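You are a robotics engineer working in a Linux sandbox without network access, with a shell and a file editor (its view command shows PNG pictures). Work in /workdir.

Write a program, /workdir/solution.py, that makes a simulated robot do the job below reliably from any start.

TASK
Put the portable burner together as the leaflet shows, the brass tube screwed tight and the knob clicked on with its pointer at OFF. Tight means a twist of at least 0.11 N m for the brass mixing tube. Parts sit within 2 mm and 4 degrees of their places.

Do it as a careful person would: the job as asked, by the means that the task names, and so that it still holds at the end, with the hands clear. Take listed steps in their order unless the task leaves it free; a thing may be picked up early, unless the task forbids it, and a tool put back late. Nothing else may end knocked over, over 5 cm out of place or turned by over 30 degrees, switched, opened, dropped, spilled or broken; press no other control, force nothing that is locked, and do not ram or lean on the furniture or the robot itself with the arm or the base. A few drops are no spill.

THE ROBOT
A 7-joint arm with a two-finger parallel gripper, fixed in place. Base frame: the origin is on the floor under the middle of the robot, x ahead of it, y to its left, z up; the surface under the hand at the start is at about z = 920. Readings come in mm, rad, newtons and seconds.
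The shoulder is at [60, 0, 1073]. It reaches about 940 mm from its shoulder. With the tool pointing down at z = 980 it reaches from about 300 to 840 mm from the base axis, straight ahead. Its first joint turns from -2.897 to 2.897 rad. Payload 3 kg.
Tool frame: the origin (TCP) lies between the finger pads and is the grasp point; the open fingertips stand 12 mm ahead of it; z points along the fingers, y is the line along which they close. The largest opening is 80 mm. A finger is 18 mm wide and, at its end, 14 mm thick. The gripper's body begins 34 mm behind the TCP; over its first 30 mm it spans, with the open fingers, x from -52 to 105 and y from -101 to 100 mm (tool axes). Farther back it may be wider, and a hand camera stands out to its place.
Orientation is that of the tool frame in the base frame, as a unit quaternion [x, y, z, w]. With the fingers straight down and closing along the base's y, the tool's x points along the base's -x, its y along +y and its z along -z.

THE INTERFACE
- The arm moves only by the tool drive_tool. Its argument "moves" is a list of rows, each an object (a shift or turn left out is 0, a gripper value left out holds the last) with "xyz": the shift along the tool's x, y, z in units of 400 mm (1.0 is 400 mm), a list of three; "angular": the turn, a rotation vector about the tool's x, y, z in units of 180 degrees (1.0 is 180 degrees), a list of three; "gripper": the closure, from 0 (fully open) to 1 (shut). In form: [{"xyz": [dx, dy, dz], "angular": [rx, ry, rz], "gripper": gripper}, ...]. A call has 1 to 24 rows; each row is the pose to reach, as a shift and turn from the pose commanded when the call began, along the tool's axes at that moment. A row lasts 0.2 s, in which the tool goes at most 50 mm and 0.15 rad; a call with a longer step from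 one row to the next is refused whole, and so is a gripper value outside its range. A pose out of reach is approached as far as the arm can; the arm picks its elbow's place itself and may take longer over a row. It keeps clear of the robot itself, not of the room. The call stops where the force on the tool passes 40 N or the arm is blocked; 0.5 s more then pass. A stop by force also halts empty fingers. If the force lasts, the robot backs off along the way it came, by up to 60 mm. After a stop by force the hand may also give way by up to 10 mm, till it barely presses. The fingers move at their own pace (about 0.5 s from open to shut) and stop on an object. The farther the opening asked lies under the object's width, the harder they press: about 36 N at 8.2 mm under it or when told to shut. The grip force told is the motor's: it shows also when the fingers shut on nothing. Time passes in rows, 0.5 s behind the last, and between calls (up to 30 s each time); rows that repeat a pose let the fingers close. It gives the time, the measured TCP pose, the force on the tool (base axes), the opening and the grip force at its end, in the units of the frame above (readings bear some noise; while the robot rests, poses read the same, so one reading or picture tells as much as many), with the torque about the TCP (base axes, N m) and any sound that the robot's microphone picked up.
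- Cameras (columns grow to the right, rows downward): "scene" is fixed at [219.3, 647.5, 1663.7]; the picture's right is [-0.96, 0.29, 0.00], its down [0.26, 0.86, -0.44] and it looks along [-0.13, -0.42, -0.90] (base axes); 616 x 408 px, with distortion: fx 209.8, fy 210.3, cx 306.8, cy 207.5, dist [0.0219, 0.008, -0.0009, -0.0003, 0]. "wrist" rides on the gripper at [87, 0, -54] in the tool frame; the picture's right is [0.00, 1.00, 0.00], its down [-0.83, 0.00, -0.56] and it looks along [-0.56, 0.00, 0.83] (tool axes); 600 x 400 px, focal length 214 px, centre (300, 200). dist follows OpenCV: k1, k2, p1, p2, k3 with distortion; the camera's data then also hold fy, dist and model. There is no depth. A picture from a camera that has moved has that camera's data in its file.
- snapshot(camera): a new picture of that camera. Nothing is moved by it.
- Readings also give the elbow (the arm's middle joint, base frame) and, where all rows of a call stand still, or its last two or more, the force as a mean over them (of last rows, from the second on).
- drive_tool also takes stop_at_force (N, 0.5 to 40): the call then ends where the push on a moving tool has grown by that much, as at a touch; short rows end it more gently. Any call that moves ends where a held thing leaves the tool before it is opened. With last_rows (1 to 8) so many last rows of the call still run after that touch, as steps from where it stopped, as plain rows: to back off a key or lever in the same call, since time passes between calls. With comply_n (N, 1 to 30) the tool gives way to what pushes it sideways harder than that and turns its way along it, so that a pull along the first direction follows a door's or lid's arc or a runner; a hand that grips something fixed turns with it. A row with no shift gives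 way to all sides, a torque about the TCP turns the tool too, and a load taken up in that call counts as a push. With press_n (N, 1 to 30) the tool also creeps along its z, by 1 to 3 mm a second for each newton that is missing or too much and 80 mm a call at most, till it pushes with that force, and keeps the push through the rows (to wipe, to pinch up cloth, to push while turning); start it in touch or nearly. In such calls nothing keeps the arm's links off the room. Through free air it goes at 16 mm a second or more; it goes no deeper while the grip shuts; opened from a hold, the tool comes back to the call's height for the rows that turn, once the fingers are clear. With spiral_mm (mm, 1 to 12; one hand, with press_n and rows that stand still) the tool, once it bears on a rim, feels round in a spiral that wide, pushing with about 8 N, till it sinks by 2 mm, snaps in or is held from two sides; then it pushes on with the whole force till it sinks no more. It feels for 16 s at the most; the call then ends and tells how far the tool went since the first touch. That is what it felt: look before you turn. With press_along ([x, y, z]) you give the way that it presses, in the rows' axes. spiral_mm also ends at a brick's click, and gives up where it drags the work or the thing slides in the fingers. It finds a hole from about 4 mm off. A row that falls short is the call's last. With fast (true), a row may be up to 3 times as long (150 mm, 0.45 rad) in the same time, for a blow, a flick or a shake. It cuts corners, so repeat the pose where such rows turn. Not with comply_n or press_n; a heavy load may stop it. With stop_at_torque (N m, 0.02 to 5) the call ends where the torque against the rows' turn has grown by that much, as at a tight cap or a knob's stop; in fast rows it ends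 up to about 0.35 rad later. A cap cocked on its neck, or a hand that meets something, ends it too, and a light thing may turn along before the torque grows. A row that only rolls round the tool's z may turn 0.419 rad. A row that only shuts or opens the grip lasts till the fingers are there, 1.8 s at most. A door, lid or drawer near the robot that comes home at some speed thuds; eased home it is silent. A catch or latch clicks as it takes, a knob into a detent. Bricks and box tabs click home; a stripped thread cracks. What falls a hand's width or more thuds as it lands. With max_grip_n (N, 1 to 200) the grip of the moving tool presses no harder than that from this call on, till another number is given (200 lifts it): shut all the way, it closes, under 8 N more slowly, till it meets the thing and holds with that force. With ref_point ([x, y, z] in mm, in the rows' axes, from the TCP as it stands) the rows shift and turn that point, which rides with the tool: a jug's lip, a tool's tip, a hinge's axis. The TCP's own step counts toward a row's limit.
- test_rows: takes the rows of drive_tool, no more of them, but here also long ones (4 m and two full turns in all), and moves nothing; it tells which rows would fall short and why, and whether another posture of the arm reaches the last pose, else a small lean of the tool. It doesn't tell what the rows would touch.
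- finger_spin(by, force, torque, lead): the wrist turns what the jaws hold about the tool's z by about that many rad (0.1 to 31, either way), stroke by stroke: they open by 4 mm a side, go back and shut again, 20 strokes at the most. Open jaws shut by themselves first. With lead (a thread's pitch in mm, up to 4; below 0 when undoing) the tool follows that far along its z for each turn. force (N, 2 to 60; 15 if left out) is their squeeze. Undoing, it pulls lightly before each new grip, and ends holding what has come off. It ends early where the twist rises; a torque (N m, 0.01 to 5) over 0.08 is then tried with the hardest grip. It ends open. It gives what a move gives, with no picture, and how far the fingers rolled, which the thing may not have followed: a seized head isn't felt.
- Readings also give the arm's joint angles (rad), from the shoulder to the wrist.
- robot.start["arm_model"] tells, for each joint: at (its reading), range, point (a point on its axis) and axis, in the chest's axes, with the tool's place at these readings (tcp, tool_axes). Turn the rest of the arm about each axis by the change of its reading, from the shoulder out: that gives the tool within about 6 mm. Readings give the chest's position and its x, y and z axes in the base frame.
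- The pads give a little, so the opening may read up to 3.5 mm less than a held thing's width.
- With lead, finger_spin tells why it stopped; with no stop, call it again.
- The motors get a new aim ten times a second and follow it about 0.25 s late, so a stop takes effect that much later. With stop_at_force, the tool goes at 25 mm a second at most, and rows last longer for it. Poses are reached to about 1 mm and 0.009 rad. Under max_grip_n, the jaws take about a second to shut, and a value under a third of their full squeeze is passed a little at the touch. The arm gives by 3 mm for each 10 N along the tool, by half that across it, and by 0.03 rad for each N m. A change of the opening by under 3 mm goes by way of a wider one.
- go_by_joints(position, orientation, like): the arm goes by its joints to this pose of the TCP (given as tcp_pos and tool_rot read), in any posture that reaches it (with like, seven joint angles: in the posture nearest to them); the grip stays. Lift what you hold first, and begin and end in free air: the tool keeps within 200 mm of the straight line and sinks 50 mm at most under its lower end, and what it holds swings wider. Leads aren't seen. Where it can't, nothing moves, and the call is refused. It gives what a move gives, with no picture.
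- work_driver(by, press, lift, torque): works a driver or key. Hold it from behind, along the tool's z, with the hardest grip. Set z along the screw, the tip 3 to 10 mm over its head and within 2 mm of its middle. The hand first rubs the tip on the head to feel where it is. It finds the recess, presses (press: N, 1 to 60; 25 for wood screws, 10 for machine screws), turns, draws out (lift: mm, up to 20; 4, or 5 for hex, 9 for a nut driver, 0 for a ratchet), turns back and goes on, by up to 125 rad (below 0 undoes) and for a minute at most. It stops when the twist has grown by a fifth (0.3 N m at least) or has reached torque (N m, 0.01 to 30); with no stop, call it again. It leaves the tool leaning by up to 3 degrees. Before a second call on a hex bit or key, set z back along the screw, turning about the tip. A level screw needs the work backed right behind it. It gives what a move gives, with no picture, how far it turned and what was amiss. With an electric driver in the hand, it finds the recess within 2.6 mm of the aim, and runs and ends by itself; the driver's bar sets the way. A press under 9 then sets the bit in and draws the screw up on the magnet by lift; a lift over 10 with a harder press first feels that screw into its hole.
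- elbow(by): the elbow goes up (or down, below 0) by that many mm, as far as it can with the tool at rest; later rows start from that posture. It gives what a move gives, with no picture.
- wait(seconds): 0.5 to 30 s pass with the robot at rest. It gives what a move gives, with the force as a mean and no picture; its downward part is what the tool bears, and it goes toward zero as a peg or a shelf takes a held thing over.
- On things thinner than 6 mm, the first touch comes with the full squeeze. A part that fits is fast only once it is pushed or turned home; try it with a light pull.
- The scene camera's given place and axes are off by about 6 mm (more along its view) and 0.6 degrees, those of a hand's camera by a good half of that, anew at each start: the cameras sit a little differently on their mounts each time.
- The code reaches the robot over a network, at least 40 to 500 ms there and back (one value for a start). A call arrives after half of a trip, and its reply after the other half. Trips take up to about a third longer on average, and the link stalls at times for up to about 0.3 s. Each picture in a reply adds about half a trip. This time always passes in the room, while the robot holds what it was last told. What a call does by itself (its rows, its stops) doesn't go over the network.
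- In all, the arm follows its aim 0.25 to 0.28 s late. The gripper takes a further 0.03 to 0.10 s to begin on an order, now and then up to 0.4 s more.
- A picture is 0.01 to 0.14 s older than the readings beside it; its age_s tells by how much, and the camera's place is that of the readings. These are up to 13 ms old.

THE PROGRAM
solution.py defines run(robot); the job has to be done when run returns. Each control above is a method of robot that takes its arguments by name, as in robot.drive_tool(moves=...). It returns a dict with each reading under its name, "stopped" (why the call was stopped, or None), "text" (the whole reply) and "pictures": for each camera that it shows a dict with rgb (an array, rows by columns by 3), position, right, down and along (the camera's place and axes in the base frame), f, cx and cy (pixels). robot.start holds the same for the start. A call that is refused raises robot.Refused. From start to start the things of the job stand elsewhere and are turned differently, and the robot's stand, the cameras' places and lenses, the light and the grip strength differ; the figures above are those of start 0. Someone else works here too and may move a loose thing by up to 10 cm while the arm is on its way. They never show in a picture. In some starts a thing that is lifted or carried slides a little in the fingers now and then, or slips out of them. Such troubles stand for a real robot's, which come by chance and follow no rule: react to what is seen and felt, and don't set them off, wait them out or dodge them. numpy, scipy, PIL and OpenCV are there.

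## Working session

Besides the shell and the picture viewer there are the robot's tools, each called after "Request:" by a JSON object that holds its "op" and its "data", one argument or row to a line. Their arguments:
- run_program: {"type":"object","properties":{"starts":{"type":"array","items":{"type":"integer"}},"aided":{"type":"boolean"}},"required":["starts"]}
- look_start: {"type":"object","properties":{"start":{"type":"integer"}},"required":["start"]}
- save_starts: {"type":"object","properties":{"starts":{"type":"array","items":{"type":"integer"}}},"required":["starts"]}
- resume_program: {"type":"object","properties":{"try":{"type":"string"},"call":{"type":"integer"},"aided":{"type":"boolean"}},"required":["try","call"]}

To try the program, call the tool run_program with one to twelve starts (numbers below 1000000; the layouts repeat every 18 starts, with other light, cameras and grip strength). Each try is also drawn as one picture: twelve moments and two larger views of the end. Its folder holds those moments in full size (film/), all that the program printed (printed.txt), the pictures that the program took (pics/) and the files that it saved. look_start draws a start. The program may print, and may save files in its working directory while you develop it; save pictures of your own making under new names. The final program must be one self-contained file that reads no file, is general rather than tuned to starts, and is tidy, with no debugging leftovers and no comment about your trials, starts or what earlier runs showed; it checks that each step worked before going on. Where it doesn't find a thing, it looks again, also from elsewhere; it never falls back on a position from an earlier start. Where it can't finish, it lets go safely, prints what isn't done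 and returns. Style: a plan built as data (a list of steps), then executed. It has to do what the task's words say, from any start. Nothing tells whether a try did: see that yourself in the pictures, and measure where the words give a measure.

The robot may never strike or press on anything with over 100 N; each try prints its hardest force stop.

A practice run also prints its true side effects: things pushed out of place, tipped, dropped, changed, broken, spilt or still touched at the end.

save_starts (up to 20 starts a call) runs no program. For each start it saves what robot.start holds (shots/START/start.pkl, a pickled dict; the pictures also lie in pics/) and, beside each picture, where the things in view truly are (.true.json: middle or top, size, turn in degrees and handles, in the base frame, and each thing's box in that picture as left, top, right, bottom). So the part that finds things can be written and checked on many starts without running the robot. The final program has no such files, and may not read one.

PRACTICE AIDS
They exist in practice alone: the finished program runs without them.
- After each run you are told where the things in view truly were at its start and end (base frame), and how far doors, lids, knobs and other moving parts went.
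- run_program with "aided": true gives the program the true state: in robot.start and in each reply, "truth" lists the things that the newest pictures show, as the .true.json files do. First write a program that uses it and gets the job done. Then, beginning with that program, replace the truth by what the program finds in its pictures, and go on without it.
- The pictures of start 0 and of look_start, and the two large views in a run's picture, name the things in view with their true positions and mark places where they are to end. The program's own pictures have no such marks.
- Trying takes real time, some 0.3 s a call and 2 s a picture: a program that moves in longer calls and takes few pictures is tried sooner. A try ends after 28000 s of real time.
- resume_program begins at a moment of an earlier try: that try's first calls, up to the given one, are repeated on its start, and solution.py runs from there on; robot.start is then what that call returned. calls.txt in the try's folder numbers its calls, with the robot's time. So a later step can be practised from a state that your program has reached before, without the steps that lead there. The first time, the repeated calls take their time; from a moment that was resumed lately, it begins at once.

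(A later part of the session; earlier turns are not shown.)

Request:
{"op": "run_program", "data": {
  "starts": [3,4,8,41,72,73,74,75,76,77,78,79],
  "aided": true
}}

```text
start 3: the program ran to its end; ended at 540 s after 271 calls; force stops 0; side effects: none; picture: runs/028_start3/film.png
truly, at the start (base frame, mm): portable burner case middle [410.0, 350.0, 957.0], turned -49.0 degrees; drip ring middle [213.0, 479.0, 928.0], turned 51.0 degrees; large burner crown middle [72.0, 569.0, 932.0], turned -38.0 degrees; cap ring middle [2.0, 699.0, 927.0], turned 157.0 degrees; small burner crown middle [633.0, 164.0, 934.0], turned -116.0 degrees; small burner cap middle [458.0, 147.0, 927.0], turned 19.0 degrees; wok support finger middle [671.0, 301.0, 974.0], turned 123.0 degrees; wok support finger middle [716.0, 330.0, 974.0], turned 123.0 degrees; wok support finger middle [731.0, 208.0, 974.0], turned -57.0 degrees; wok support finger middle [777.0, 237.0, 974.0], turned -57.0 degrees; brass mixing tube middle [554.0, 153.0, 934.0], turned -2.0 degrees; gas knob middle [734.0, 93.0, 931.0], turned -79.0 degrees
truly, at the end (base frame, mm): portable burner case middle [408.0, 350.0, 957.0], turned -49.0 degrees; drip ring middle [422.0, 362.0, 986.0], turned 43.0 degrees; large burner crown middle [422.0, 362.0, 994.0], turned -84.0 degrees; cap ring middle [423.0, 362.0, 1007.0], turned 109.0 degrees; small burner crown middle [422.0, 362.0, 1012.0], turned -86.0 degrees; small burner cap middle [422.0, 362.0, 1028.0], turned 10.0 degrees; wok support finger middle [502.0, 356.0, 1020.0], turned -4.0 degrees; wok support finger middle [343.0, 368.0, 1020.0], turned 176.0 degrees; wok support finger middle [417.0, 283.0, 1020.0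], turned -94.0 degrees; wok support finger middle [428.0, 441.0, 1020.0], turned 86.0 degrees; gas knob middle [333.0, 285.0, 991.0], turned -49.0 degrees; finger rest middle [723.0, 269.0, 932.0], turned -57.0 degrees
Trying again: a part doesn't sit right.
The burner is put together.

start 4: the program ran to its end; ended at 449 s after 165 calls; force stops 0; side effects: none; picture: runs/028_start4/film.png
truly, at the start (base frame, mm): portable burner case middle [446.0, 456.0, 957.0], turned -45.0 degrees; drip ring middle [295.0, 617.0, 928.0], turned -38.0 degrees; large burner crown middle [110.0, 667.0, 932.0], turned -37.0 degrees; cap ring middle [91.0, 833.0, 927.0], turned -143.0 degrees; small burner crown middle [650.0, 512.0, 934.0], turned -151.0 degrees; small burner cap middle [739.0, 149.0, 927.0], turned -156.0 degrees; wok support finger middle [623.0, 349.0, 974.0], turned 116.0 degrees; wok support finger middle [672.0, 373.0, 974.0], turned 116.0 degrees; wok support finger middle [673.0, 249.0, 974.0], turned -64.0 degrees; wok support finger middle [721.0, 273.0, 974.0], turned -64.0 degrees; brass mixing tube middle [524.0, 249.0, 934.0], turned -156.0 degrees; gas knob middle [676.0, 118.0, 931.0], turned 138.0 degrees; finger rest middle [672.0, 311.0, 932.0], turned -64.0 degrees
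truly, at the end (base frame, mm): portable burner case middle [444.0, 455.0, 957.0], turned -45.0 degrees; drip ring middle [458.0, 469.0, 986.0], turned -45.0 degrees; large burner crown middle [458.0, 469.0, 994.0], turned -78.0 degrees; cap ring middle [458.0, 469.0, 1007.0], turned -176.0 degrees; small burner crown middle [458.0, 470.0, 1012.0], turned 83.0 degrees; small burner cap middle [533.0, 339.0, 927.0], turned -59.0 degrees; wok support finger middle [623.0, 349.0, 974.0], turned 116.0 degrees; wok support finger middle [672.0, 373.0, 974.0], turned 116.0 degrees; wok support finger middle [673.0, 249.0, 974.0], turned -64.0 degrees; wok support finger middle [721.0, 273.0, 974.0], turned -64.0 degrees; brass mixing tube middle [458.0, 469.0, 996.0], turned -158.0 degrees; gas knob middle [676.0, 118.0, 931.0], turned 138.0 degrees; finger rest middle [672.0, 311.0, 932.0], turned -64.0 degrees
Trying again: stopped in row 1: the held thing left the tool.
Trying again: stopped in row 17: the held thing left the tool.
Trying again: there is no room for the hand.
Trying again: there is no room for the hand.
Trying again: there is no room for the hand.
Trying again: there is no room for the hand.
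Trying again: there is no room for the hand.
Trying again: there is no room for the hand.
Trying again: there is no room for the hand.
Stopped: too many attempts have failed. Not fitted: small burner cap, wok support finger, wok support finger, wok support finger, wok support finger, gas knob.

start 8: the program ran to its end; ended at 624 s after 219 calls; force stops 0; side effects: none; picture: runs/028_start8/film.png
truly, at the start (base frame, mm): portable burner case middle [574.0, 56.0, 957.0], turned -94.0 degrees; drip ring middle [495.0, 278.0, 928.0], turned -90.0 degrees; large burner crown middle [551.0, 438.0, 932.0], turned 10.0 degrees; cap ring middle [465.0, 570.0, 927.0], turned 92.0 degrees; small burner crown middle [692.0, -121.0, 934.0], turned 99.0 degrees; small burner cap middle [472.0, -338.0, 927.0], turned 88.0 degrees; wok support finger middle [575.0, -169.0, 974.0], turned 92.0 degrees; wok support finger middle [629.0, -167.0, 974.0], turned 92.0 degrees; wok support finger middle [579.0, -280.0, 974.0], turned -88.0 degrees; wok support finger middle [633.0, -278.0, 974.0], turned -88.0 degrees; brass mixing tube middle [514.0, -168.0, 934.0], turned -115.0 degrees; gas knob middle [425.0, -242.0, 931.0], turned -79.0 degrees; finger rest middle [604.0, -224.0, 932.0], turned -88.0 degrees
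truly, at the end (base frame, mm): portable burner case middle [574.0, 56.0, 957.0], turned -94.0 degrees; drip ring middle [592.0, 55.0, 986.0], turned -110.0 degrees; large burner crown middle [592.0, 56.0, 994.0], turned -25.0 degrees; cap ring middle [593.0, 56.0, 1007.0], turned 42.0 degrees; small burner crown middle [592.0, 56.0, 1012.0], turned 164.0 degrees; small burner cap middle [610.0, 77.0, 1029.0], turned 37.0 degrees; wok support finger middle [575.0, -169.0, 974.0], turned 92.0 degrees; wok support finger middle [629.0, -167.0, 974.0], turned 92.0 degrees; wok support finger middle [579.0, -280.0, 974.0], turned -88.0 degrees; wok support finger middle [633.0, -278.0, 974.0], turned -88.0 degrees; gas knob middle [425.0, -242.0, 931.0], turned -79.0 degrees; left pan support middle [883.0, 350.0, 951.0], turned -90.0 degrees
Trying again: stopped in row 5: the held thing left the tool.
Trying again: it doesn't go into its place.
Trying again: stopped in row 13: the held thing left the tool.
Trying again: it has slipped from the fingers.
Trying again: there is no room for the hand.
Trying again: there is no room for the hand.
Trying again: there is no room for the hand.
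Trying again: there is no room for the hand.
Stopped: too many attempts have failed. Not fitted: small burner cap, wok support finger, wok support finger, wok support finger, wok support finger, gas knob.

start 41: the program ran to its end; ended at 1126 s after 464 calls; force stops 0; side effects: none; picture: runs/028_start41/film.png
truly, at the start (base frame, mm): portable burner case middle [601.0, 0.0, 957.0], turned -90.0 degrees; drip ring middle [547.0, 224.0, 928.0], turned -98.0 degrees; large burner crown middle [560.0, 399.0, 932.0], turned -76.0 degrees; cap ring middle [619.0, 545.0, 927.0], turned 145.0 degrees; small burner crown middle [609.0, -344.0, 934.0], turned -76.0 degrees; small burner cap middle [595.0, -208.0, 927.0], turned -105.0 degrees; wok support finger middle [732.0, -211.0, 974.0], turned 83.0 degrees; wok support finger middle [785.0, -217.0, 974.0], turned 83.0 degrees; wok support finger middle [719.0, -321.0, 974.0], turned -97.0 degrees; wok support finger middle [773.0, -327.0, 974.0], turned -97.0 degrees; brass mixing tube middle [483.0, -180.0, 934.0], turned -135.0 degrees; gas knob middle [662.0, -281.0, 931.0], turned 3.0 degrees
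truly, at the end (base frame, mm): 
Trying again: stopped in row 12: the held thing left the tool.
Trying again: stopped in row 6: the held thing left the tool.
Trying again: stopped in row 13: the held thing left the tool.
Trying again: it doesn't go into its place.
Trying again: it doesn't click on.
Trying again: it doesn't go into its place.
Trying again: it doesn't go into its place.
Trying again: it doesn't click on.
Trying again: stopped in row 12: the held thing left the tool.
Trying again: it doesn't go into its place.
Stopped: too many attempts have failed. Not fitted: gas knob.

start 72: the program ran to its end; ended at 522 s after 249 calls; force stops 0; side effects: none; picture: runs/028_start72/film.png
truly, at the start (base frame, mm): portable burner case middle [542.0, -50.0, 957.0], turned -83.0 degrees; drip ring middle [543.0, 207.0, 928.0], turned -84.0 degrees; large burner crown middle [496.0, 376.0, 932.0], turned 84.0 degrees; cap ring middle [495.0, 557.0, 927.0], turned 71.0 degrees; small burner crown middle [437.0, -436.0, 934.0], turned 0.0 degrees; small burner cap middle [457.0, -278.0, 927.0], turned -173.0 degrees; wok support finger middle [641.0, -287.0, 974.0], turned 91.0 degrees; wok support finger middle [695.0, -286.0, 974.0], turned 91.0 degrees; wok support finger middle [643.0, -398.0, 974.0], turned -89.0 degrees; wok support finger middle [697.0, -397.0, 974.0], turned -89.0 degrees; brass mixing tube middle [566.0, -389.0, 934.0], turned -72.0 degrees; gas knob middle [505.0, -366.0, 931.0], turned -157.0 degrees
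truly, at the end (base frame, mm): portable burner case middle [541.0, -49.0, 957.0], turned -83.0 degrees; drip ring middle [560.0, -47.0, 986.0], turned -119.0 degrees; large burner crown middle [560.0, -47.0, 994.0], turned 40.0 degrees; cap ring middle [561.0, -48.0, 1007.0], turned 11.0 degrees; small burner crown middle [560.0, -47.0, 1012.0], turned 105.0 degrees; small burner cap middle [559.0, -48.0, 1028.0], turned -177.0 degrees; wok support finger middle [511.0, -110.0, 1020.0], turned -128.0 degrees; wok support finger middle [498.0, 3.0, 1020.0], turned 142.0 degrees; wok support finger middle [623.0, -96.0, 1020.0], turned -39.0 degrees; wok support finger middle [610.0, 16.0, 1020.0], turned 52.0 degrees; gas knob middle [443.0, -61.0, 991.0], turned -83.0 degrees; finger rest middle [669.0, -342.0, 932.0], turned -89.0 degrees; portable burner leaflet middle [914.0, -226.0, 1053.0], turned -104.0 degrees
The burner is put together.

start 73: the program ran to its end; ended at 512 s after 248 calls; force stops 0; side effects: none; picture: runs/028_start73/film.png
truly, at the start (base frame, mm): portable burner case middle [438.0, 34.0, 957.0], turned -92.0 degrees; drip ring middle [419.0, 264.0, 928.0], turned -80.0 degrees; large burner crown middle [428.0, 441.0, 932.0], turned 70.0 degrees; cap ring middle [431.0, 574.0, 927.0], turned 6.0 degrees; small burner crown middle [446.0, -144.0, 934.0], turned 121.0 degrees; small burner cap middle [351.0, -272.0, 927.0], turned -118.0 degrees; wok support finger middle [511.0, -173.0, 974.0], turned 90.0 degrees; wok support finger middle [565.0, -173.0, 974.0], turned 90.0 degrees; wok support finger middle [511.0, -284.0, 974.0], turned -90.0 degrees; wok support finger middle [565.0, -284.0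, 974.0], turned -90.0 degrees; brass mixing tube middle [361.0, -135.0, 934.0], turned 93.0 degrees; gas knob middle [451.0, -230.0, 931.0], turned -62.0 degrees; finger rest middle [538.0, -229.0, 932.0], turned -90.0 degrees
truly, at the end (base frame, mm): portable burner case middle [438.0, 34.0, 957.0], turned -92.0 degrees; drip ring middle [457.0, 34.0, 986.0], turned -93.0 degrees; large burner crown middle [457.0, 34.0, 994.0], turned 26.0 degrees; cap ring middle [457.0, 35.0, 1007.0], turned -43.0 degrees; small burner crown middle [457.0, 34.0, 1012.0], turned -153.0 degrees; small burner cap middle [458.0, 34.0, 1028.0], turned -73.0 degrees; wok support finger middle [399.0, -20.0, 1020.0], turned -136.0 degrees; wok support finger middle [402.0, 91.0, 1020.0], turned 133.0 degrees; wok support finger middle [512.0, -25.0, 1020.0], turned -46.0 degrees; wok support finger middle [515.0, 88.0, 1020.0], turned 44.0 degrees; gas knob middle [339.0, 37.0, 991.0], turned -92.0 degrees; finger rest middle [538.0, -229.0, 932.0], turned -90.0 degrees; portable burner leaflet middle [779.0, -136.0, 1053.0], turned -103.0 degrees
The burner is put together.

start 74: the program ran to its end; ended at 761 s after 373 calls; force stops 0; side effects: none; picture: runs/028_start74/film.png
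truly, at the start (base frame, mm): portable burner case middle [505.0, 52.0, 957.0], turned -85.0 degrees; drip ring middle [437.0, 279.0, 928.0], turned -88.0 degrees; large burner crown middle [437.0, 434.0, 932.0], turned -76.0 degrees; cap ring middle [429.0, 580.0, 927.0], turned 100.0 degrees; small burner crown middle [745.0, -241.0, 934.0], turned -150.0 degrees; small burner cap middle [376.0, -228.0, 927.0], turned 143.0 degrees; wok support finger middle [556.0, -194.0, 974.0], turned 98.0 degrees; wok support finger middle [610.0, -187.0, 974.0], turned 98.0 degrees; wok support finger middle [572.0, -304.0, 974.0], turned -82.0 degrees; wok support finger middle [625.0, -297.0, 974.0], turned -82.0 degrees; brass mixing tube middle [440.0, -134.0, 934.0], turned -80.0 degrees; gas knob middle [491.0, -243.0, 931.0], turned 166.0 degrees
truly, at the end (base frame, mm): portable burner case middle [505.0, 52.0, 957.0], turned -85.0 degrees; drip ring middle [524.0, 53.0, 986.0], turned -103.0 degrees; large burner crown middle [524.0, 53.0, 994.0], turned -115.0 degrees; cap ring middle [524.0, 54.0, 1007.0], turned 50.0 degrees; small burner crown middle [524.0, 53.0, 1012.0], turned -72.0 degrees; small burner cap middle [525.0, 52.0, 1028.0], turned -177.0 degrees; wok support finger middle [473.0, -7.0, 1020.0], turned -130.0 degrees; wok support finger middle [463.0, 105.0, 1020.0], turned 140.0 degrees; wok support finger middle [585.0, 2.0, 1020.0], turned -41.0 degrees; wok support finger middle [575.0, 114.0, 1020.0], turned 49.0 degrees; gas knob middle [407.0, 43.0, 991.0], turned -85.0 degrees; finger rest middle [591.0, -245.0, 932.0], turned -82.0 degrees
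Trying again: stopped in row 6: the held thing left the tool.
Trying again: stopped in row 13: the held thing left the tool.
Trying again: it is not where it was.
The burner is put together.

start 75: the program ran to its end; ended at 618 s after 247 calls; force stops 0; side effects: none; picture: runs/028_start75/film.png
truly, at the start (base frame, mm): portable burner case middle [410.0, 350.0, 957.0], turned -49.0 degrees; drip ring middle [214.0, 479.0, 928.0], turned 51.0 degrees; large burner crown middle [72.0, 569.0, 932.0], turned -38.0 degrees; cap ring middle [2.0, 699.0, 927.0], turned 157.0 degrees; small burner crown middle [633.0, 164.0, 934.0], turned -116.0 degrees; small burner cap middle [458.0, 147.0, 927.0], turned 19.0 degrees; wok support finger middle [671.0, 300.0, 974.0], turned 123.0 degrees; wok support finger middle [716.0, 330.0, 974.0], turned 123.0 degrees; wok support finger middle [731.0, 207.0, 974.0], turned -57.0 degrees; wok support finger middle [777.0, 237.0, 974.0], turned -57.0 degrees; brass mixing tube middle [554.0, 152.0, 934.0], turned -2.0 degrees; gas knob middle [734.0, 93.0, 931.0], turned -79.0 degrees
truly, at the end (base frame, mm): portable burner case middle [409.0, 349.0, 957.0], turned -49.0 degrees; drip ring middle [424.0, 362.0, 986.0], turned 36.0 degrees; large burner crown middle [424.0, 362.0, 994.0], turned -83.0 degrees; cap ring middle [425.0, 362.0, 1007.0], turned 108.0 degrees; small burner crown middle [424.0, 362.0, 1012.0], turned -86.0 degrees; small burner cap middle [424.0, 362.0, 1028.0], turned 9.0 degrees; wok support finger middle [503.0, 356.0, 1020.0], turned -4.0 degrees; wok support finger middle [344.0, 368.0, 1020.0], turned 176.0 degrees; wok support finger middle [418.0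, 282.0, 1020.0], turned -95.0 degrees; wok support finger middle [430.0, 441.0, 1020.0], turned 86.0 degrees; gas knob middle [334.0, 285.0, 991.0], turned -49.0 degrees; finger rest middle [724.0, 269.0, 932.0], turned -57.0 degrees
The burner is put together.

start 76: the program ran to its end; ended at 562 s after 271 calls; force stops 0; side effects: none; picture: runs/028_start76/film.png
truly, at the start (base frame, mm): portable burner case middle [446.0, 456.0, 957.0], turned -45.0 degrees; drip ring middle [295.0, 617.0, 928.0], turned -38.0 degrees; large burner crown middle [110.0, 667.0, 932.0], turned -37.0 degrees; cap ring middle [91.0, 833.0, 927.0], turned -143.0 degrees; small burner crown middle [650.0, 512.0, 934.0], turned -151.0 degrees; small burner cap middle [739.0, 149.0, 927.0], turned -156.0 degrees; wok support finger middle [623.0, 349.0, 974.0], turned 116.0 degrees; wok support finger middle [672.0, 373.0, 974.0], turned 116.0 degrees; wok support finger middle [673.0, 249.0, 974.0], turned -64.0 degrees; wok support finger middle [721.0, 273.0, 974.0], turned -64.0 degrees; brass mixing tube middle [524.0, 249.0, 934.0], turned -156.0 degrees; gas knob middle [676.0, 118.0, 931.0], turned 138.0 degrees
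truly, at the end (base frame, mm): portable burner case middle [445.0, 455.0, 957.0], turned -45.0 degrees; drip ring middle [458.0, 469.0, 986.0], turned -47.0 degrees; large burner crown middle [458.0, 468.0, 994.0], turned -76.0 degrees; cap ring middle [457.0, 468.0, 1007.0], turned -179.0 degrees; small burner crown middle [458.0, 468.0, 1012.0], turned 84.0 degrees; small burner cap middle [458.0, 469.0, 1028.0], turned -35.0 degrees; wok support finger middle [538.0, 469.0, 1020.0], turned 0.0 degrees; wok support finger middle [458.0, 548.0, 1020.0], turned 90.0 degrees; wok support finger middle [379.0, 468.0, 1020.0], turned 180.0 degrees; wok support finger middle [458.0, 389.0, 1020.0], turned -90.0 degrees; gas knob middle [375.0, 385.0, 991.0], turned -45.0 degrees; finger rest middle [672.0, 311.0, 932.0], turned -64.0 degrees
The burner is put together.

start 77: the program ran to its end; ended at 641 s after 270 calls; force stops 0; side effects: none; picture: runs/028_start77/film.png
truly, at the start (base frame, mm): portable burner case middle [601.0, 0.0, 957.0], turned -90.0 degrees; drip ring middle [547.0, 224.0, 928.0], turned -98.0 degrees; large burner crown middle [560.0, 399.0, 932.0], turned -76.0 degrees; cap ring middle [619.0, 545.0, 927.0], turned 145.0 degrees; small burner crown middle [609.0, -344.0, 934.0], turned -76.0 degrees; small burner cap middle [595.0, -208.0, 927.0], turned -105.0 degrees; wok support finger middle [732.0, -211.0, 974.0], turned 83.0 degrees; wok support finger middle [785.0, -217.0, 974.0], turned 83.0 degrees; wok support finger middle [719.0, -321.0, 974.0], turned -97.0 degrees; wok support finger middle [773.0, -327.0, 974.0], turned -97.0 degrees; brass mixing tube middle [483.0, -180.0, 934.0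], turned -135.0 degrees; gas knob middle [662.0, -281.0, 931.0], turned 3.0 degrees
truly, at the end (base frame, mm): portable burner case middle [601.0, 0.0, 957.0], turned -90.0 degrees; drip ring middle [620.0, 0.0, 986.0], turned -108.0 degrees; large burner crown middle [619.0, 0.0, 994.0], turned -111.0 degrees; cap ring middle [619.0, 0.0, 1007.0], turned 93.0 degrees; small burner crown middle [621.0, -1.0, 1012.0], turned -66.0 degrees; small burner cap middle [621.0, 0.0, 1028.0], turned -129.0 degrees; wok support finger middle [564.0, 56.0, 1020.0], turned 135.0 degrees; wok support finger middle [677.0, -56.0, 1020.0], turned -45.0 degrees; wok support finger middle [564.0, -56.0, 1020.0], turned -135.0 degrees; wok support finger middle [676.0, 56.0, 1020.0], turned 45.0 degrees; gas knob middle [502.0, 0.0, 991.0], turned -89.0 degrees; finger rest middle [752.0, -269.0, 932.0], turned -97.0 degrees; portable burner leaflet middle [974.0, -180.0, 1053.0], turned -102.0 degrees
Trying again: stopped in row 6: the held thing left the tool.
Trying again: stopped in row 1: the held thing left the tool.
The burner is put together.

start 78: the program ran to its end; ended at 521 s after 236 calls; force stops 0; side effects: none; picture: runs/028_start78/film.png
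truly, at the start (base frame, mm): portable burner case middle [581.0, 44.0, 957.0], turned -92.0 degrees; drip ring middle [508.0, 276.0, 928.0], turned -87.0 degrees; large burner crown middle [545.0, 438.0, 932.0], turned 150.0 degrees; cap ring middle [565.0, 653.0, 927.0], turned -104.0 degrees; small burner crown middle [558.0, -363.0, 934.0], turned -11.0 degrees; small burner cap middle [763.0, -261.0, 927.0], turned 153.0 degrees; wok support finger middle [611.0, -156.0, 974.0], turned 87.0 degrees; wok support finger middle [664.0, -159.0, 974.0], turned 87.0 degrees; wok support finger middle [606.0, -267.0, 974.0], turned -93.0 degrees; wok support finger middle [660.0, -270.0, 974.0], turned -93.0 degrees; brass mixing tube middle [458.0, -123.0, 934.0], turned 131.0 degrees; gas knob middle [529.0, -261.0, 931.0], turned -24.0 degrees
truly, at the end (base frame, mm): portable burner case middle [581.0, 44.0, 957.0], turned -92.0 degrees; drip ring middle [600.0, 43.0, 986.0], turned -107.0 degrees; large burner crown middle [599.0, 43.0, 994.0], turned 115.0 degrees; cap ring middle [600.0, 43.0, 1007.0], turned -145.0 degrees; small burner crown middle [600.0, 42.0, 1012.0], turned 124.0 degrees; small burner cap middle [600.0, 43.0, 1028.0], turned 148.0 degrees; wok support finger middle [659.0, 97.0, 1020.0], turned 43.0 degrees; wok support finger middle [653.0, -16.0, 1020.0], turned -47.0 degrees; wok support finger middle [546.0, 102.0, 1020.0], turned 132.0 degrees; wok support finger middle [542.0, -11.0, 1020.0], turned -138.0 degrees; gas knob middle [482.0, 48.0, 991.0], turned -92.0 degrees; finger rest middle [635.0, -213.0, 932.0], turned -93.0 degrees
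Trying again: it is not where it was.
The burner is put together.

start 79: the program ran to its end; ended at 638 s after 250 calls; force stops 0; side effects: none; picture: runs/028_start79/film.png
truly, at the start (base frame, mm): portable burner case middle [520.0, -4.0, 957.0], turned -88.0 degrees; drip ring middle [457.0, 233.0, 928.0], turned -14.0 degrees; large burner crown middle [400.0, 410.0, 932.0], turned -12.0 degrees; cap ring middle [478.0, 558.0, 927.0], turned -150.0 degrees; small burner crown middle [698.0, -82.0, 934.0], turned 155.0 degrees; small burner cap middle [704.0, -298.0, 927.0], turned -62.0 degrees; wok support finger middle [517.0, -203.0, 974.0], turned 102.0 degrees; wok support finger middle [570.0, -192.0, 974.0], turned 102.0 degrees; wok support finger middle [541.0, -312.0, 974.0], turned -78.0 degrees; wok support finger middle [593.0, -300.0, 974.0], turned -78.0 degrees; brass mixing tube middle [461.0, -187.0, 934.0], turned -100.0 degrees; gas knob middle [448.0, -277.0, 931.0], turned 123.0 degrees
truly, at the end (base frame, mm): portable burner case middle [519.0, -2.0, 957.0], turned -88.0 degrees; drip ring middle [539.0, -2.0, 986.0], turned -59.0 degrees; large burner crown middle [538.0, -2.0, 994.0], turned -63.0 degrees; cap ring middle [537.0, -1.0, 1007.0], turned 156.0 degrees; small burner crown middle [538.0, -2.0, 1012.0], turned 179.0 degrees; small burner cap middle [538.0, -3.0, 1028.0], turned -57.0 degrees; wok support finger middle [593.0, 56.0, 1020.0], turned 47.0 degrees; wok support finger middle [596.0, -56.0, 1020.0], turned -43.0 degrees; wok support finger middle [480.0, 52.0, 1020.0], turned 137.0 degrees; wok support finger middle [483.0, -60.0, 1020.0], turned -133.0 degrees; gas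 knob middle [420.0, -6.0, 991.0], turned -89.0 degrees; finger rest middle [555.0, -252.0, 932.0], turned -78.0 degrees; portable burner leaflet middle [854.0, -201.0, 1053.0], turned -89.0 degrees
The burner is put together.
```

```bash
cd /workdir; for s in 4 8; do echo "--- $s"; sed -n '/===== small burner cap/,$p' runs/028_start$s/log.txt | grep -v "travel<\|look look_at\|search " | cut -c1-200 | uniq | head -$([ $s = 4 ] && echo 26 || echo 62); done
```

```text
--- 4
===== small burner cap
152 look approach<pick_up
    judge finger rest [672.2 311.7] moved 0.3 share 0.72/240 TRUE-me [-0.2 -0.7  0. ] yaw -0 tilt 0
    judge gas knob [675.9 118.2] moved 0.3 share 1.00/72 TRUE-me [ 0.1 -0.2  0. ] yaw -0 tilt 0
    judge small burner cap [738.8 148.9] moved 0.4 share 1.00/64 TRUE-me [0.2 0.1 0. ] yaw -111 tilt 0
    grasp cost 13.5 lean 5 wrist -43 width 36.7  cpu 47
153  403.9 drive_ pick_up<fit_part n7  p=[736.3 150.1 978.6] F=[ 0.4  0.2 -1.2] gap=51.7 q3=-0.0 
154 look pick_up<fit_part
    judge small burner cap [739.3 149.2] moved 0.3 share 1.00/71 TRUE-me [-0.3 -0.2  0. ] yaw -111 tilt 0
155  406.4 drive_ pick_up<fit_part n5  p=[738.1 150.6 957.5] F=[-0.3 -0.1  0.3] gap=51.7 q3=-0.0 
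156  408.8 drive_ pick_up<fit_part n7 {'stop_at_force': 6} p=[738.  150.7 937.7] F=[-0.4 -0.2 -0.1] gap=51.7 q3=-0.0 
157  410.1 drive_ settle<pick_up n2  p=[738.  150.7 937.9] F=[ 0.1 -0.4  0.3] gap=51.7 q3=-0.0 
158  411.4 drive_ settle<pick_up n2  p=[737.3 149.6 938. ] F=[ 0.9 -0.1  0.3] gap=51.7 q3=-0.0 
159  413.2 drive_ open_to<pick_up n1  p=[737.2 149.7 938.2] F=[ 0.6 -0.1 -0.5] gap=36.7 q3=-0.0 
160  415.6 drive_ draw_up<pick_up n6 {'stop_at_force': 12} p=[738.1 149.1 958.4] F=[-0.1 -0.2 -1. ] gap=36.7 q3=-0.0 
SETBACK ('stopped in row 17: the held thing left the tool',)
===== small burner cap
    MOVED small burner cap [739.0, 149.0, 927.0] -> [533.0, 339.0, 927.0] yaw -156.0 -59.0 tilt 0
SETBACK ('there is no room for the hand',)
===== small burner cap
SETBACK ('there is no room for the hand',)
===== small burner cap
SETBACK ('there is no room for the hand',)
===== small burner cap
SETBACK ('there is no room for the hand',)
===== small burner cap
--- 8
===== small burner cap
138 look approach<pick_up
    judge finger rest [ 603.9 -223.7] moved 0.4 share 0.80/239 TRUE-me [ 0.1 -0.3  0. ] yaw -0 tilt 0
    judge gas knob [ 424.9 -241.9] moved 0.7 share 0.96/93 TRUE-me [ 0.1 -0.1  0. ] yaw -1 tilt 0
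    judge small burner cap [ 471.6 -338.7] moved 0.3 share 1.00/64 TRUE-me [0.4 0.7 0. ] yaw -178 tilt 0
    grasp cost 8.8 lean 0 wrist -69 width 36.7  cpu 42
139  386.8 drive_ pick_up<fit_part n7  p=[ 472.  -340.4  977.4] F=[-0.3 -0.3  0.3] gap=51.7 q3=-0.3 
140 look pick_up<fit_part
    judge small burner cap [ 471.9 -338.6] moved 0.3 share 1.00/78 TRUE-me [0.1 0.6 0. ] yaw -178 tilt 0
141  389.5 drive_ pick_up<fit_part n5  p=[ 472.3 -336.4  958.9] F=[-0.1  1.1  0.1] gap=51.7 q3=-0.2 
142  391.9 drive_ pick_up<fit_part n7 {'stop_at_force': 6} p=[ 471.6 -337.7  938.4] F=[ 0.5 -0.5 -0.4] gap=51.7 q3=-0.3 
143  393.2 drive_ settle<pick_up n2  p=[ 471.6 -337.8  938.5] F=[ 0.  -0.2 -0.3] gap=51.7 q3=-0.3 
144  394.6 drive_ settle<pick_up n2  p=[ 472.1 -337.7  938.5] F=[-0.2 -0.4 -0.3] gap=51.7 q3=-0.2 
145  396.6 drive_ open_to<pick_up n1  p=[ 472.1 -337.6  938.4] F=[ 0.  -0.6 -0.7] gap=36.7 q3=-0.2 
146  398.8 drive_ draw_up<pick_up n6 {'stop_at_force': 12} p=[ 472.8 -338.4  958. ] F=[-0.6  0.4  0.1] gap=36.7 q3=-0.3 
SETBACK ('stopped in row 5: the held thing left the tool',)
===== small burner cap
    MOVED small burner cap [472.0, -338.0, 927.0] -> [424.0, -310.0, 927.0] yaw 88.0 10.0 tilt 180
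151 look approach<pick_up
    judge finger rest [ 605.3 -222.4] moved 1.8 share 0.68/339 TRUE-me [-1.3 -1.6  0. ] yaw -0 tilt 0
    judge gas knob [ 425.5 -241.5] moved 0.8 share 1.00/74 TRUE-me [-0.5 -0.5  0. ] yaw -1 tilt 0
    judge small burner cap [ 423.4 -311.5] moved 1.8 share 0.76/63 TRUE-me [0.6 1.5 0. ] yaw 119 tilt 180
    grasp cost 8.1 lean 0 wrist 82 width 36.7  cpu 45
152  414.9 drive_ pick_up<fit_part n7  p=[ 423.4 -311.3  979.8] F=[-0.8  0.2  0.9] gap=51.3 q3=-0.5 
153 look pick_up<fit_part
    judge small burner cap [ 421.4 -311.6] moved 3.4 share 0.45/78 TRUE-me [2.6 1.6 0. ] yaw 119 tilt 180
154  417.7 drive_ pick_up<fit_part n5  p=[ 422.  -310.3  957.4] F=[-0.7  0.1  0.3] gap=51.3 q3=-0.5 
155  420.2 drive_ pick_up<fit_part n7 {'stop_at_force': 6} p=[ 420.5 -311.3  935.9] F=[ 0.7  0.  -0.2] gap=51.3 q3=-0.5 
156  421.6 drive_ settle<pick_up n2  p=[ 420.7 -311.4  937.2] F=[ 1.2 -0.3 -0.1] gap=51.3 q3=-0.5 
157  423.1 drive_ settle<pick_up n2  p=[ 421.1 -311.5  938.4] F=[-0.1  0.6  0.1] gap=51.3 q3=-0.5 
158  425.1 drive_ open_to<pick_up n1  p=[ 421.  -311.5  938.2] F=[-0.4 -0.7  0.7] gap=36.1 q3=-0.5 
159  427.3 drive_ draw_up<pick_up n6 {'stop_at_force': 12} p=[ 422.5 -310.9  958.5] F=[-0.3  0.  -0.3] gap=36.1 q3=-0.5 
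162 look bring_over<touch_down
    hold [-0.2  0.  18.2] lean [-0.1  0. ] TRUE-me [ 2.5  2.1 -0.1] yaw -32 tilt 180
    judge case [592.7  55.1] moved 0.5 share 0.90/172 TRUE-me [ 0.3 -0.4  0. ] yaw -0 tilt 0
163  436.6 drive_ touch_down<set_down n7 {'stop_at_force': 4} p=[ 592.7   54.4 1054.9] F=[-0.9  0.1 -1.5] gap=36.1 q3=0.0 
164  439.1 drive_ touch_down<set_down n14 {'stop_at_force': 4} p=[ 593.4   54.5 1044.4] F=[-0.5  0.   0.2] gap=36.1 q3=0.0 stopped in row 8: the force on the tool changed by as much as was asked; the 
    miss [ 1.  -0.5  6.2] turn [-0.1 -0.4  0.4]
165  441.8 drive_ press<set_down n8 {'press_n': 7} p=[ 593.4   54.5 1044.4] F=[-1.8  0.1  5.5] gap=36.1 q3=0.0 
    miss [ 1.  -0.5  6.2] turn [-0.1 -0.4  0.4]
166  459.0 drive_ press<set_down n3 {'press_n': 7, 'spiral_mm': 3} p=[ 593.1   57.1 1044.1] F=[-1.7 -0.7  7.5] gap=36.1 q3=0.0 the tool went since the first touch: [-0.3, 2.8, -0.1]
    miss [0.6 2.2 5.9] turn [-0.1 -0.2 -0.7]
167  461.3 drive_ draw_up<set_down n6 {'stop_at_force': 12} p=[ 593.8   56.8 1061.7] F=[-1.   0.5  0.2] gap=36.1 q3=0.0 
169 look bring_over<touch_down
    hold [-0.2 -0.  18.2] lean [-0.1 -0. ] TRUE-me [ 2.2  2.  -0.6] yaw -32 tilt 179
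    judge case [592.6  55.1] moved 0.1 share 0.91/171 TRUE-me [ 0.4 -0.4  0. ] yaw -0 tilt 0
170  466.4 drive_ touch_down<set_down n7 {'stop_at_force': 4} p=[ 593.3   54.1 1055.3] F=[ 0.7 -1.2 -0.4] gap=36.1 q3=0.0 
171  467.9 drive_ settle<touch_down n2  p=[ 592.    55.1 1055.1] F=[ 0.  -0.3  0. ] gap=36.1 q3=0.0 
172  470.6 drive_ touch_down<set_down n14 {'stop_at_force': 4} p=[ 592.1   56.2 1044. ] F=[-0.4  0.5  0.4] gap=36.1 q3=0.0 stopped in row 8: the force on the tool changed by as much as was asked; the 
    miss [-0.3  1.2  5.8] turn [ 0.  -0.2 -0.2]
173  473.1 drive_ press<set_down n8 {'press_n': 7} p=[ 592.2   56.2 1044. ] F=[-0.9  0.4  6.5] gap=36.1 q3=0.0 
    miss [-0.2  1.3  5.8] turn [ 0.1 -0.3 -0.2]
174  490.3 drive_ press<set_down n3 {'press_n': 7, 'spiral_mm': 3} p=[ 592.1   59.4 1044.3] F=[-1.6  0.1  7. ] gap=36.1 q3=0.0 the tool went since the first touch: [-0.2, 3.0, -0.1]
    miss [-0.3  4.4  6.1] turn [-0.2  0.  -1. ]
175  492.6 drive_ draw_up<set_down n6 {'stop_at_force': 12} p=[ 593.1   58.4 1062.4] F=[-0.3 -0.7 -1. ] gap=36.1 q3=0.0 
SETBACK ("it doesn't go into its place",)
SETBACK ('stopped in row 13: the held thing left the tool',)
===== small burner cap
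    MOVED small burner cap [595.0, 57.0, 1068.0] -> [537.0, 280.0, 927.0] yaw 14.0 35.0 tilt 180
181 look approach<pick_up
    judge small burner cap [536.3 278.9] moved 2.5 share 0.79/63 TRUE-me [0.7 1.1 0. ] yaw -49 tilt 180
    grasp cost 8.9 lean 5 wrist 18 width 36.7  cpu 49
```

```bash
cd /workdir && sed -n '/===== gas knob/,$p' runs/028_start41/log.txt | grep "SETBACK\|MOVED\|hold \|miss\|heard\|FALLEN\|judge gas\|grasp cost" | cut -c1-190 | head -70
```

```text
    judge gas knob [ 661.6 -281.1] moved 0.6 share 1.00/88 TRUE-me [0.4 0.1 0. ] yaw -1 tilt 0
    grasp cost 17.1 lean 10 wrist 114 width 35  cpu 56
    judge gas knob [ 661.7 -280.8] moved 0.7 share 0.92/103 TRUE-me [ 0.3 -0.2  0. ] yaw -1 tilt 0
251  585.9 drive_ travel<bring_over n15  p=[ 530.2  -51.7 1116. ] F=[ 0.6 -1.5 -0.1] gap=0.2 q3=0.2 heard: thud | stopped in row 13: the held thing left the tool; the commanded pose is now t
SETBACK ('stopped in row 13: the held thing left the tool',)
    MOVED gas knob [662.0, -281.0, 931.0] -> [642.0, -173.0, 931.0] yaw 3.0 150.0 tilt 180
    FALLEN gas knob True tilts 1 [ 642.4 -173.9  921.5] r[   0.7   -0.6 -104.2] TRUE-me [-0.4  0.9 -1.5] yaw -16 tilt 180 cpu 76
    judge gas knob [ 642.1 -170.3] moved 3.6 share 0.49/73 TRUE-me [-0.1 -2.7 -1.5] yaw 73 tilt 180
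    grasp cost 18.3 lean 5 wrist 92 width 35  cpu 77
    judge gas knob [ 641.5 -173.1] moved 1.2 share 0.67/103 TRUE-me [ 0.5  0.1 -1.5] yaw -31 tilt 180
    hold [-0.1  0.  23.8] lean [ 4.8 -0. ] TRUE-me [-0.2 -0.5 -1.4] yaw 3 tilt 179
    hold [-0.1  0.  23.8] lean [ 4.8 -0. ] TRUE-me [-0.1 -0.3 -1.3] yaw 51 tilt 179
SETBACK ("it doesn't go into its place",)
    hold [-0.1 -0.  23.8] lean [ 4.8 -0. ] TRUE-me [ 0.2  0.5 -1.3] yaw -48 tilt 179
    judge gas knob [558.7 399.3] moved 0.6 share 0.68/74
    grasp cost 10.7 lean 5 wrist 141 width 35  cpu 80
    judge gas knob [557.3 399.7] moved 2.1 share 0.70/103
    hold [ 1.5  0.  24.2] lean [-4.9 -0. ] TRUE-me [ 2.9 -0.  -0.3] yaw -125 tilt 180
    miss [ 0.3 -0.3 14.2] turn [ 0.1 -0.  -0.2]
    miss [ 0.5 -0.1 14.1] turn [ 0.2 -0.2 -0.2]
    miss [ 0.5  3.6 14.1] turn [ 0.3  0.1 -0.8]
SETBACK ("it doesn't click on",)
    hold [ 1.5 -0.  24.2] lean [-4.9  0. ] TRUE-me [ 0.8  2.7 -0.2] yaw -123 tilt 180
    judge gas knob [560.8 400.3] moved 2.2 share 0.76/72
    grasp cost 10.4 lean 5 wrist -39 width 35  cpu 83
    judge gas knob [561.9 400.7] moved 3.3 share 0.67/102
    hold [ 1.   0.  23.3] lean [-4.9  0. ] TRUE-me [2.  0.1 0.1] yaw 59 tilt 180
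    hold [ 1.   0.  23.3] lean [-4.9 -0. ] TRUE-me [1.2 1.7 0.1] yaw -152 tilt 180
SETBACK ("it doesn't go into its place",)
    hold [ 1.   0.  23.3] lean [-4.9 -0. ] TRUE-me [ 0.7  1.3 -0.1] yaw 48 tilt 180
    MOVED gas knob [560.0, 399.0, 972.0] -> [559.0, 398.0, 931.0] yaw -3.0 -162.0 tilt 180
    judge gas knob [558.8 398.8] moved 0.4 share 0.68/93 TRUE-me [ 0.2 -0.8  0. ] yaw 26 tilt 180
    grasp cost 12.3 lean 5 wrist 21 width 35  cpu 86
    judge gas knob [559.1 399.7] moved 0.8 share 0.62/103 TRUE-me [-0.1 -1.7  0. ] yaw 12 tilt 180
    hold [-0.5  0.  24.1] lean [4.9 0. ] TRUE-me [ 1.6 -0.2 -0.4] yaw 76 tilt 180
    hold [-0.8  0.  27.6] lean [ 4.9 -0. ] TRUE-me [ 1.5  1.6 -0.6] yaw 62 tilt 180
SETBACK ("it doesn't go into its place",)
    hold [-0.8  0.  27.6] lean [ 4.9 -0. ] TRUE-me [-0.5 -1.5 -0.6] yaw 10 tilt 180
    MOVED gas knob [558.0, 397.0, 970.0] -> [557.0, 398.0, 931.0] yaw -178.0 130.0 tilt 180
    judge gas knob [556.6 397.2] moved 3.1 share 0.77/74 TRUE-me [0.4 0.8 0. ] yaw -84 tilt 180
    grasp cost 11.2 lean 5 wrist 171 width 35  cpu 90
    judge gas knob [555.3 397.1] moved 4.3 share 0.70/101 TRUE-me [1.7 0.9 0. ] yaw -88 tilt 180
    hold [ 0.8 -0.  24.3] lean [-5.1 -0. ] TRUE-me [1.4 0.1 0.3] yaw -18 tilt 180
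    miss [ 0.1  0.1 13.9] turn [-0.1 -0.   0. ]
    miss [ 1.1  0.4 13.7] turn [-0.   0.1  0. ]
SETBACK ("it doesn't click on",)
422 1022.7 drive_ travel<bring_over n13  p=[ 550.4  353.  1113.9] F=[-1.4  0.6 -1.3] gap=0.0 q3=-0.5 heard: thud | stopped in row 12: the held thing left the tool; the commanded pose is now 
SETBACK ('stopped in row 12: the held thing left the tool',)
    MOVED gas knob [503.0, -2.0, 1032.0] -> [536.0, 184.0, 931.0] yaw -178.0 -77.0 tilt 180
    FALLEN gas knob True tilts 1 [535.9 183.2 921.7] r[ 0.7  0.6 75.5] TRUE-me [ 0.1  0.8 -1.7] yaw -63 tilt 180 cpu 104
    judge gas knob [535.9 183.6] moved 0.4 share 0.75/72 TRUE-me [ 0.1  0.4 -1.7] yaw -100 tilt 180
    grasp cost 19.0 lean 5 wrist 54 width 35  cpu 105
    judge gas knob [535.8 183.7] moved 0.5 share 0.80/103 TRUE-me [ 0.2  0.3 -1.7] yaw 83 tilt 180
    hold [-1.1  0.  24.4] lean [5. 0.] TRUE-me [ 0.4  0.  -2.4] yaw -94 tilt 179
    hold [-1.1  0.  24.4] lean [ 5. -0.] TRUE-me [-0.5  0.4 -1.9] yaw -70 tilt 179
SETBACK ("it doesn't go into its place",)
    hold [-1.1  0.  24.4] lean [5. 0.] TRUE-me [ 0.2  0.8 -1.8] yaw -103 tilt 179
```

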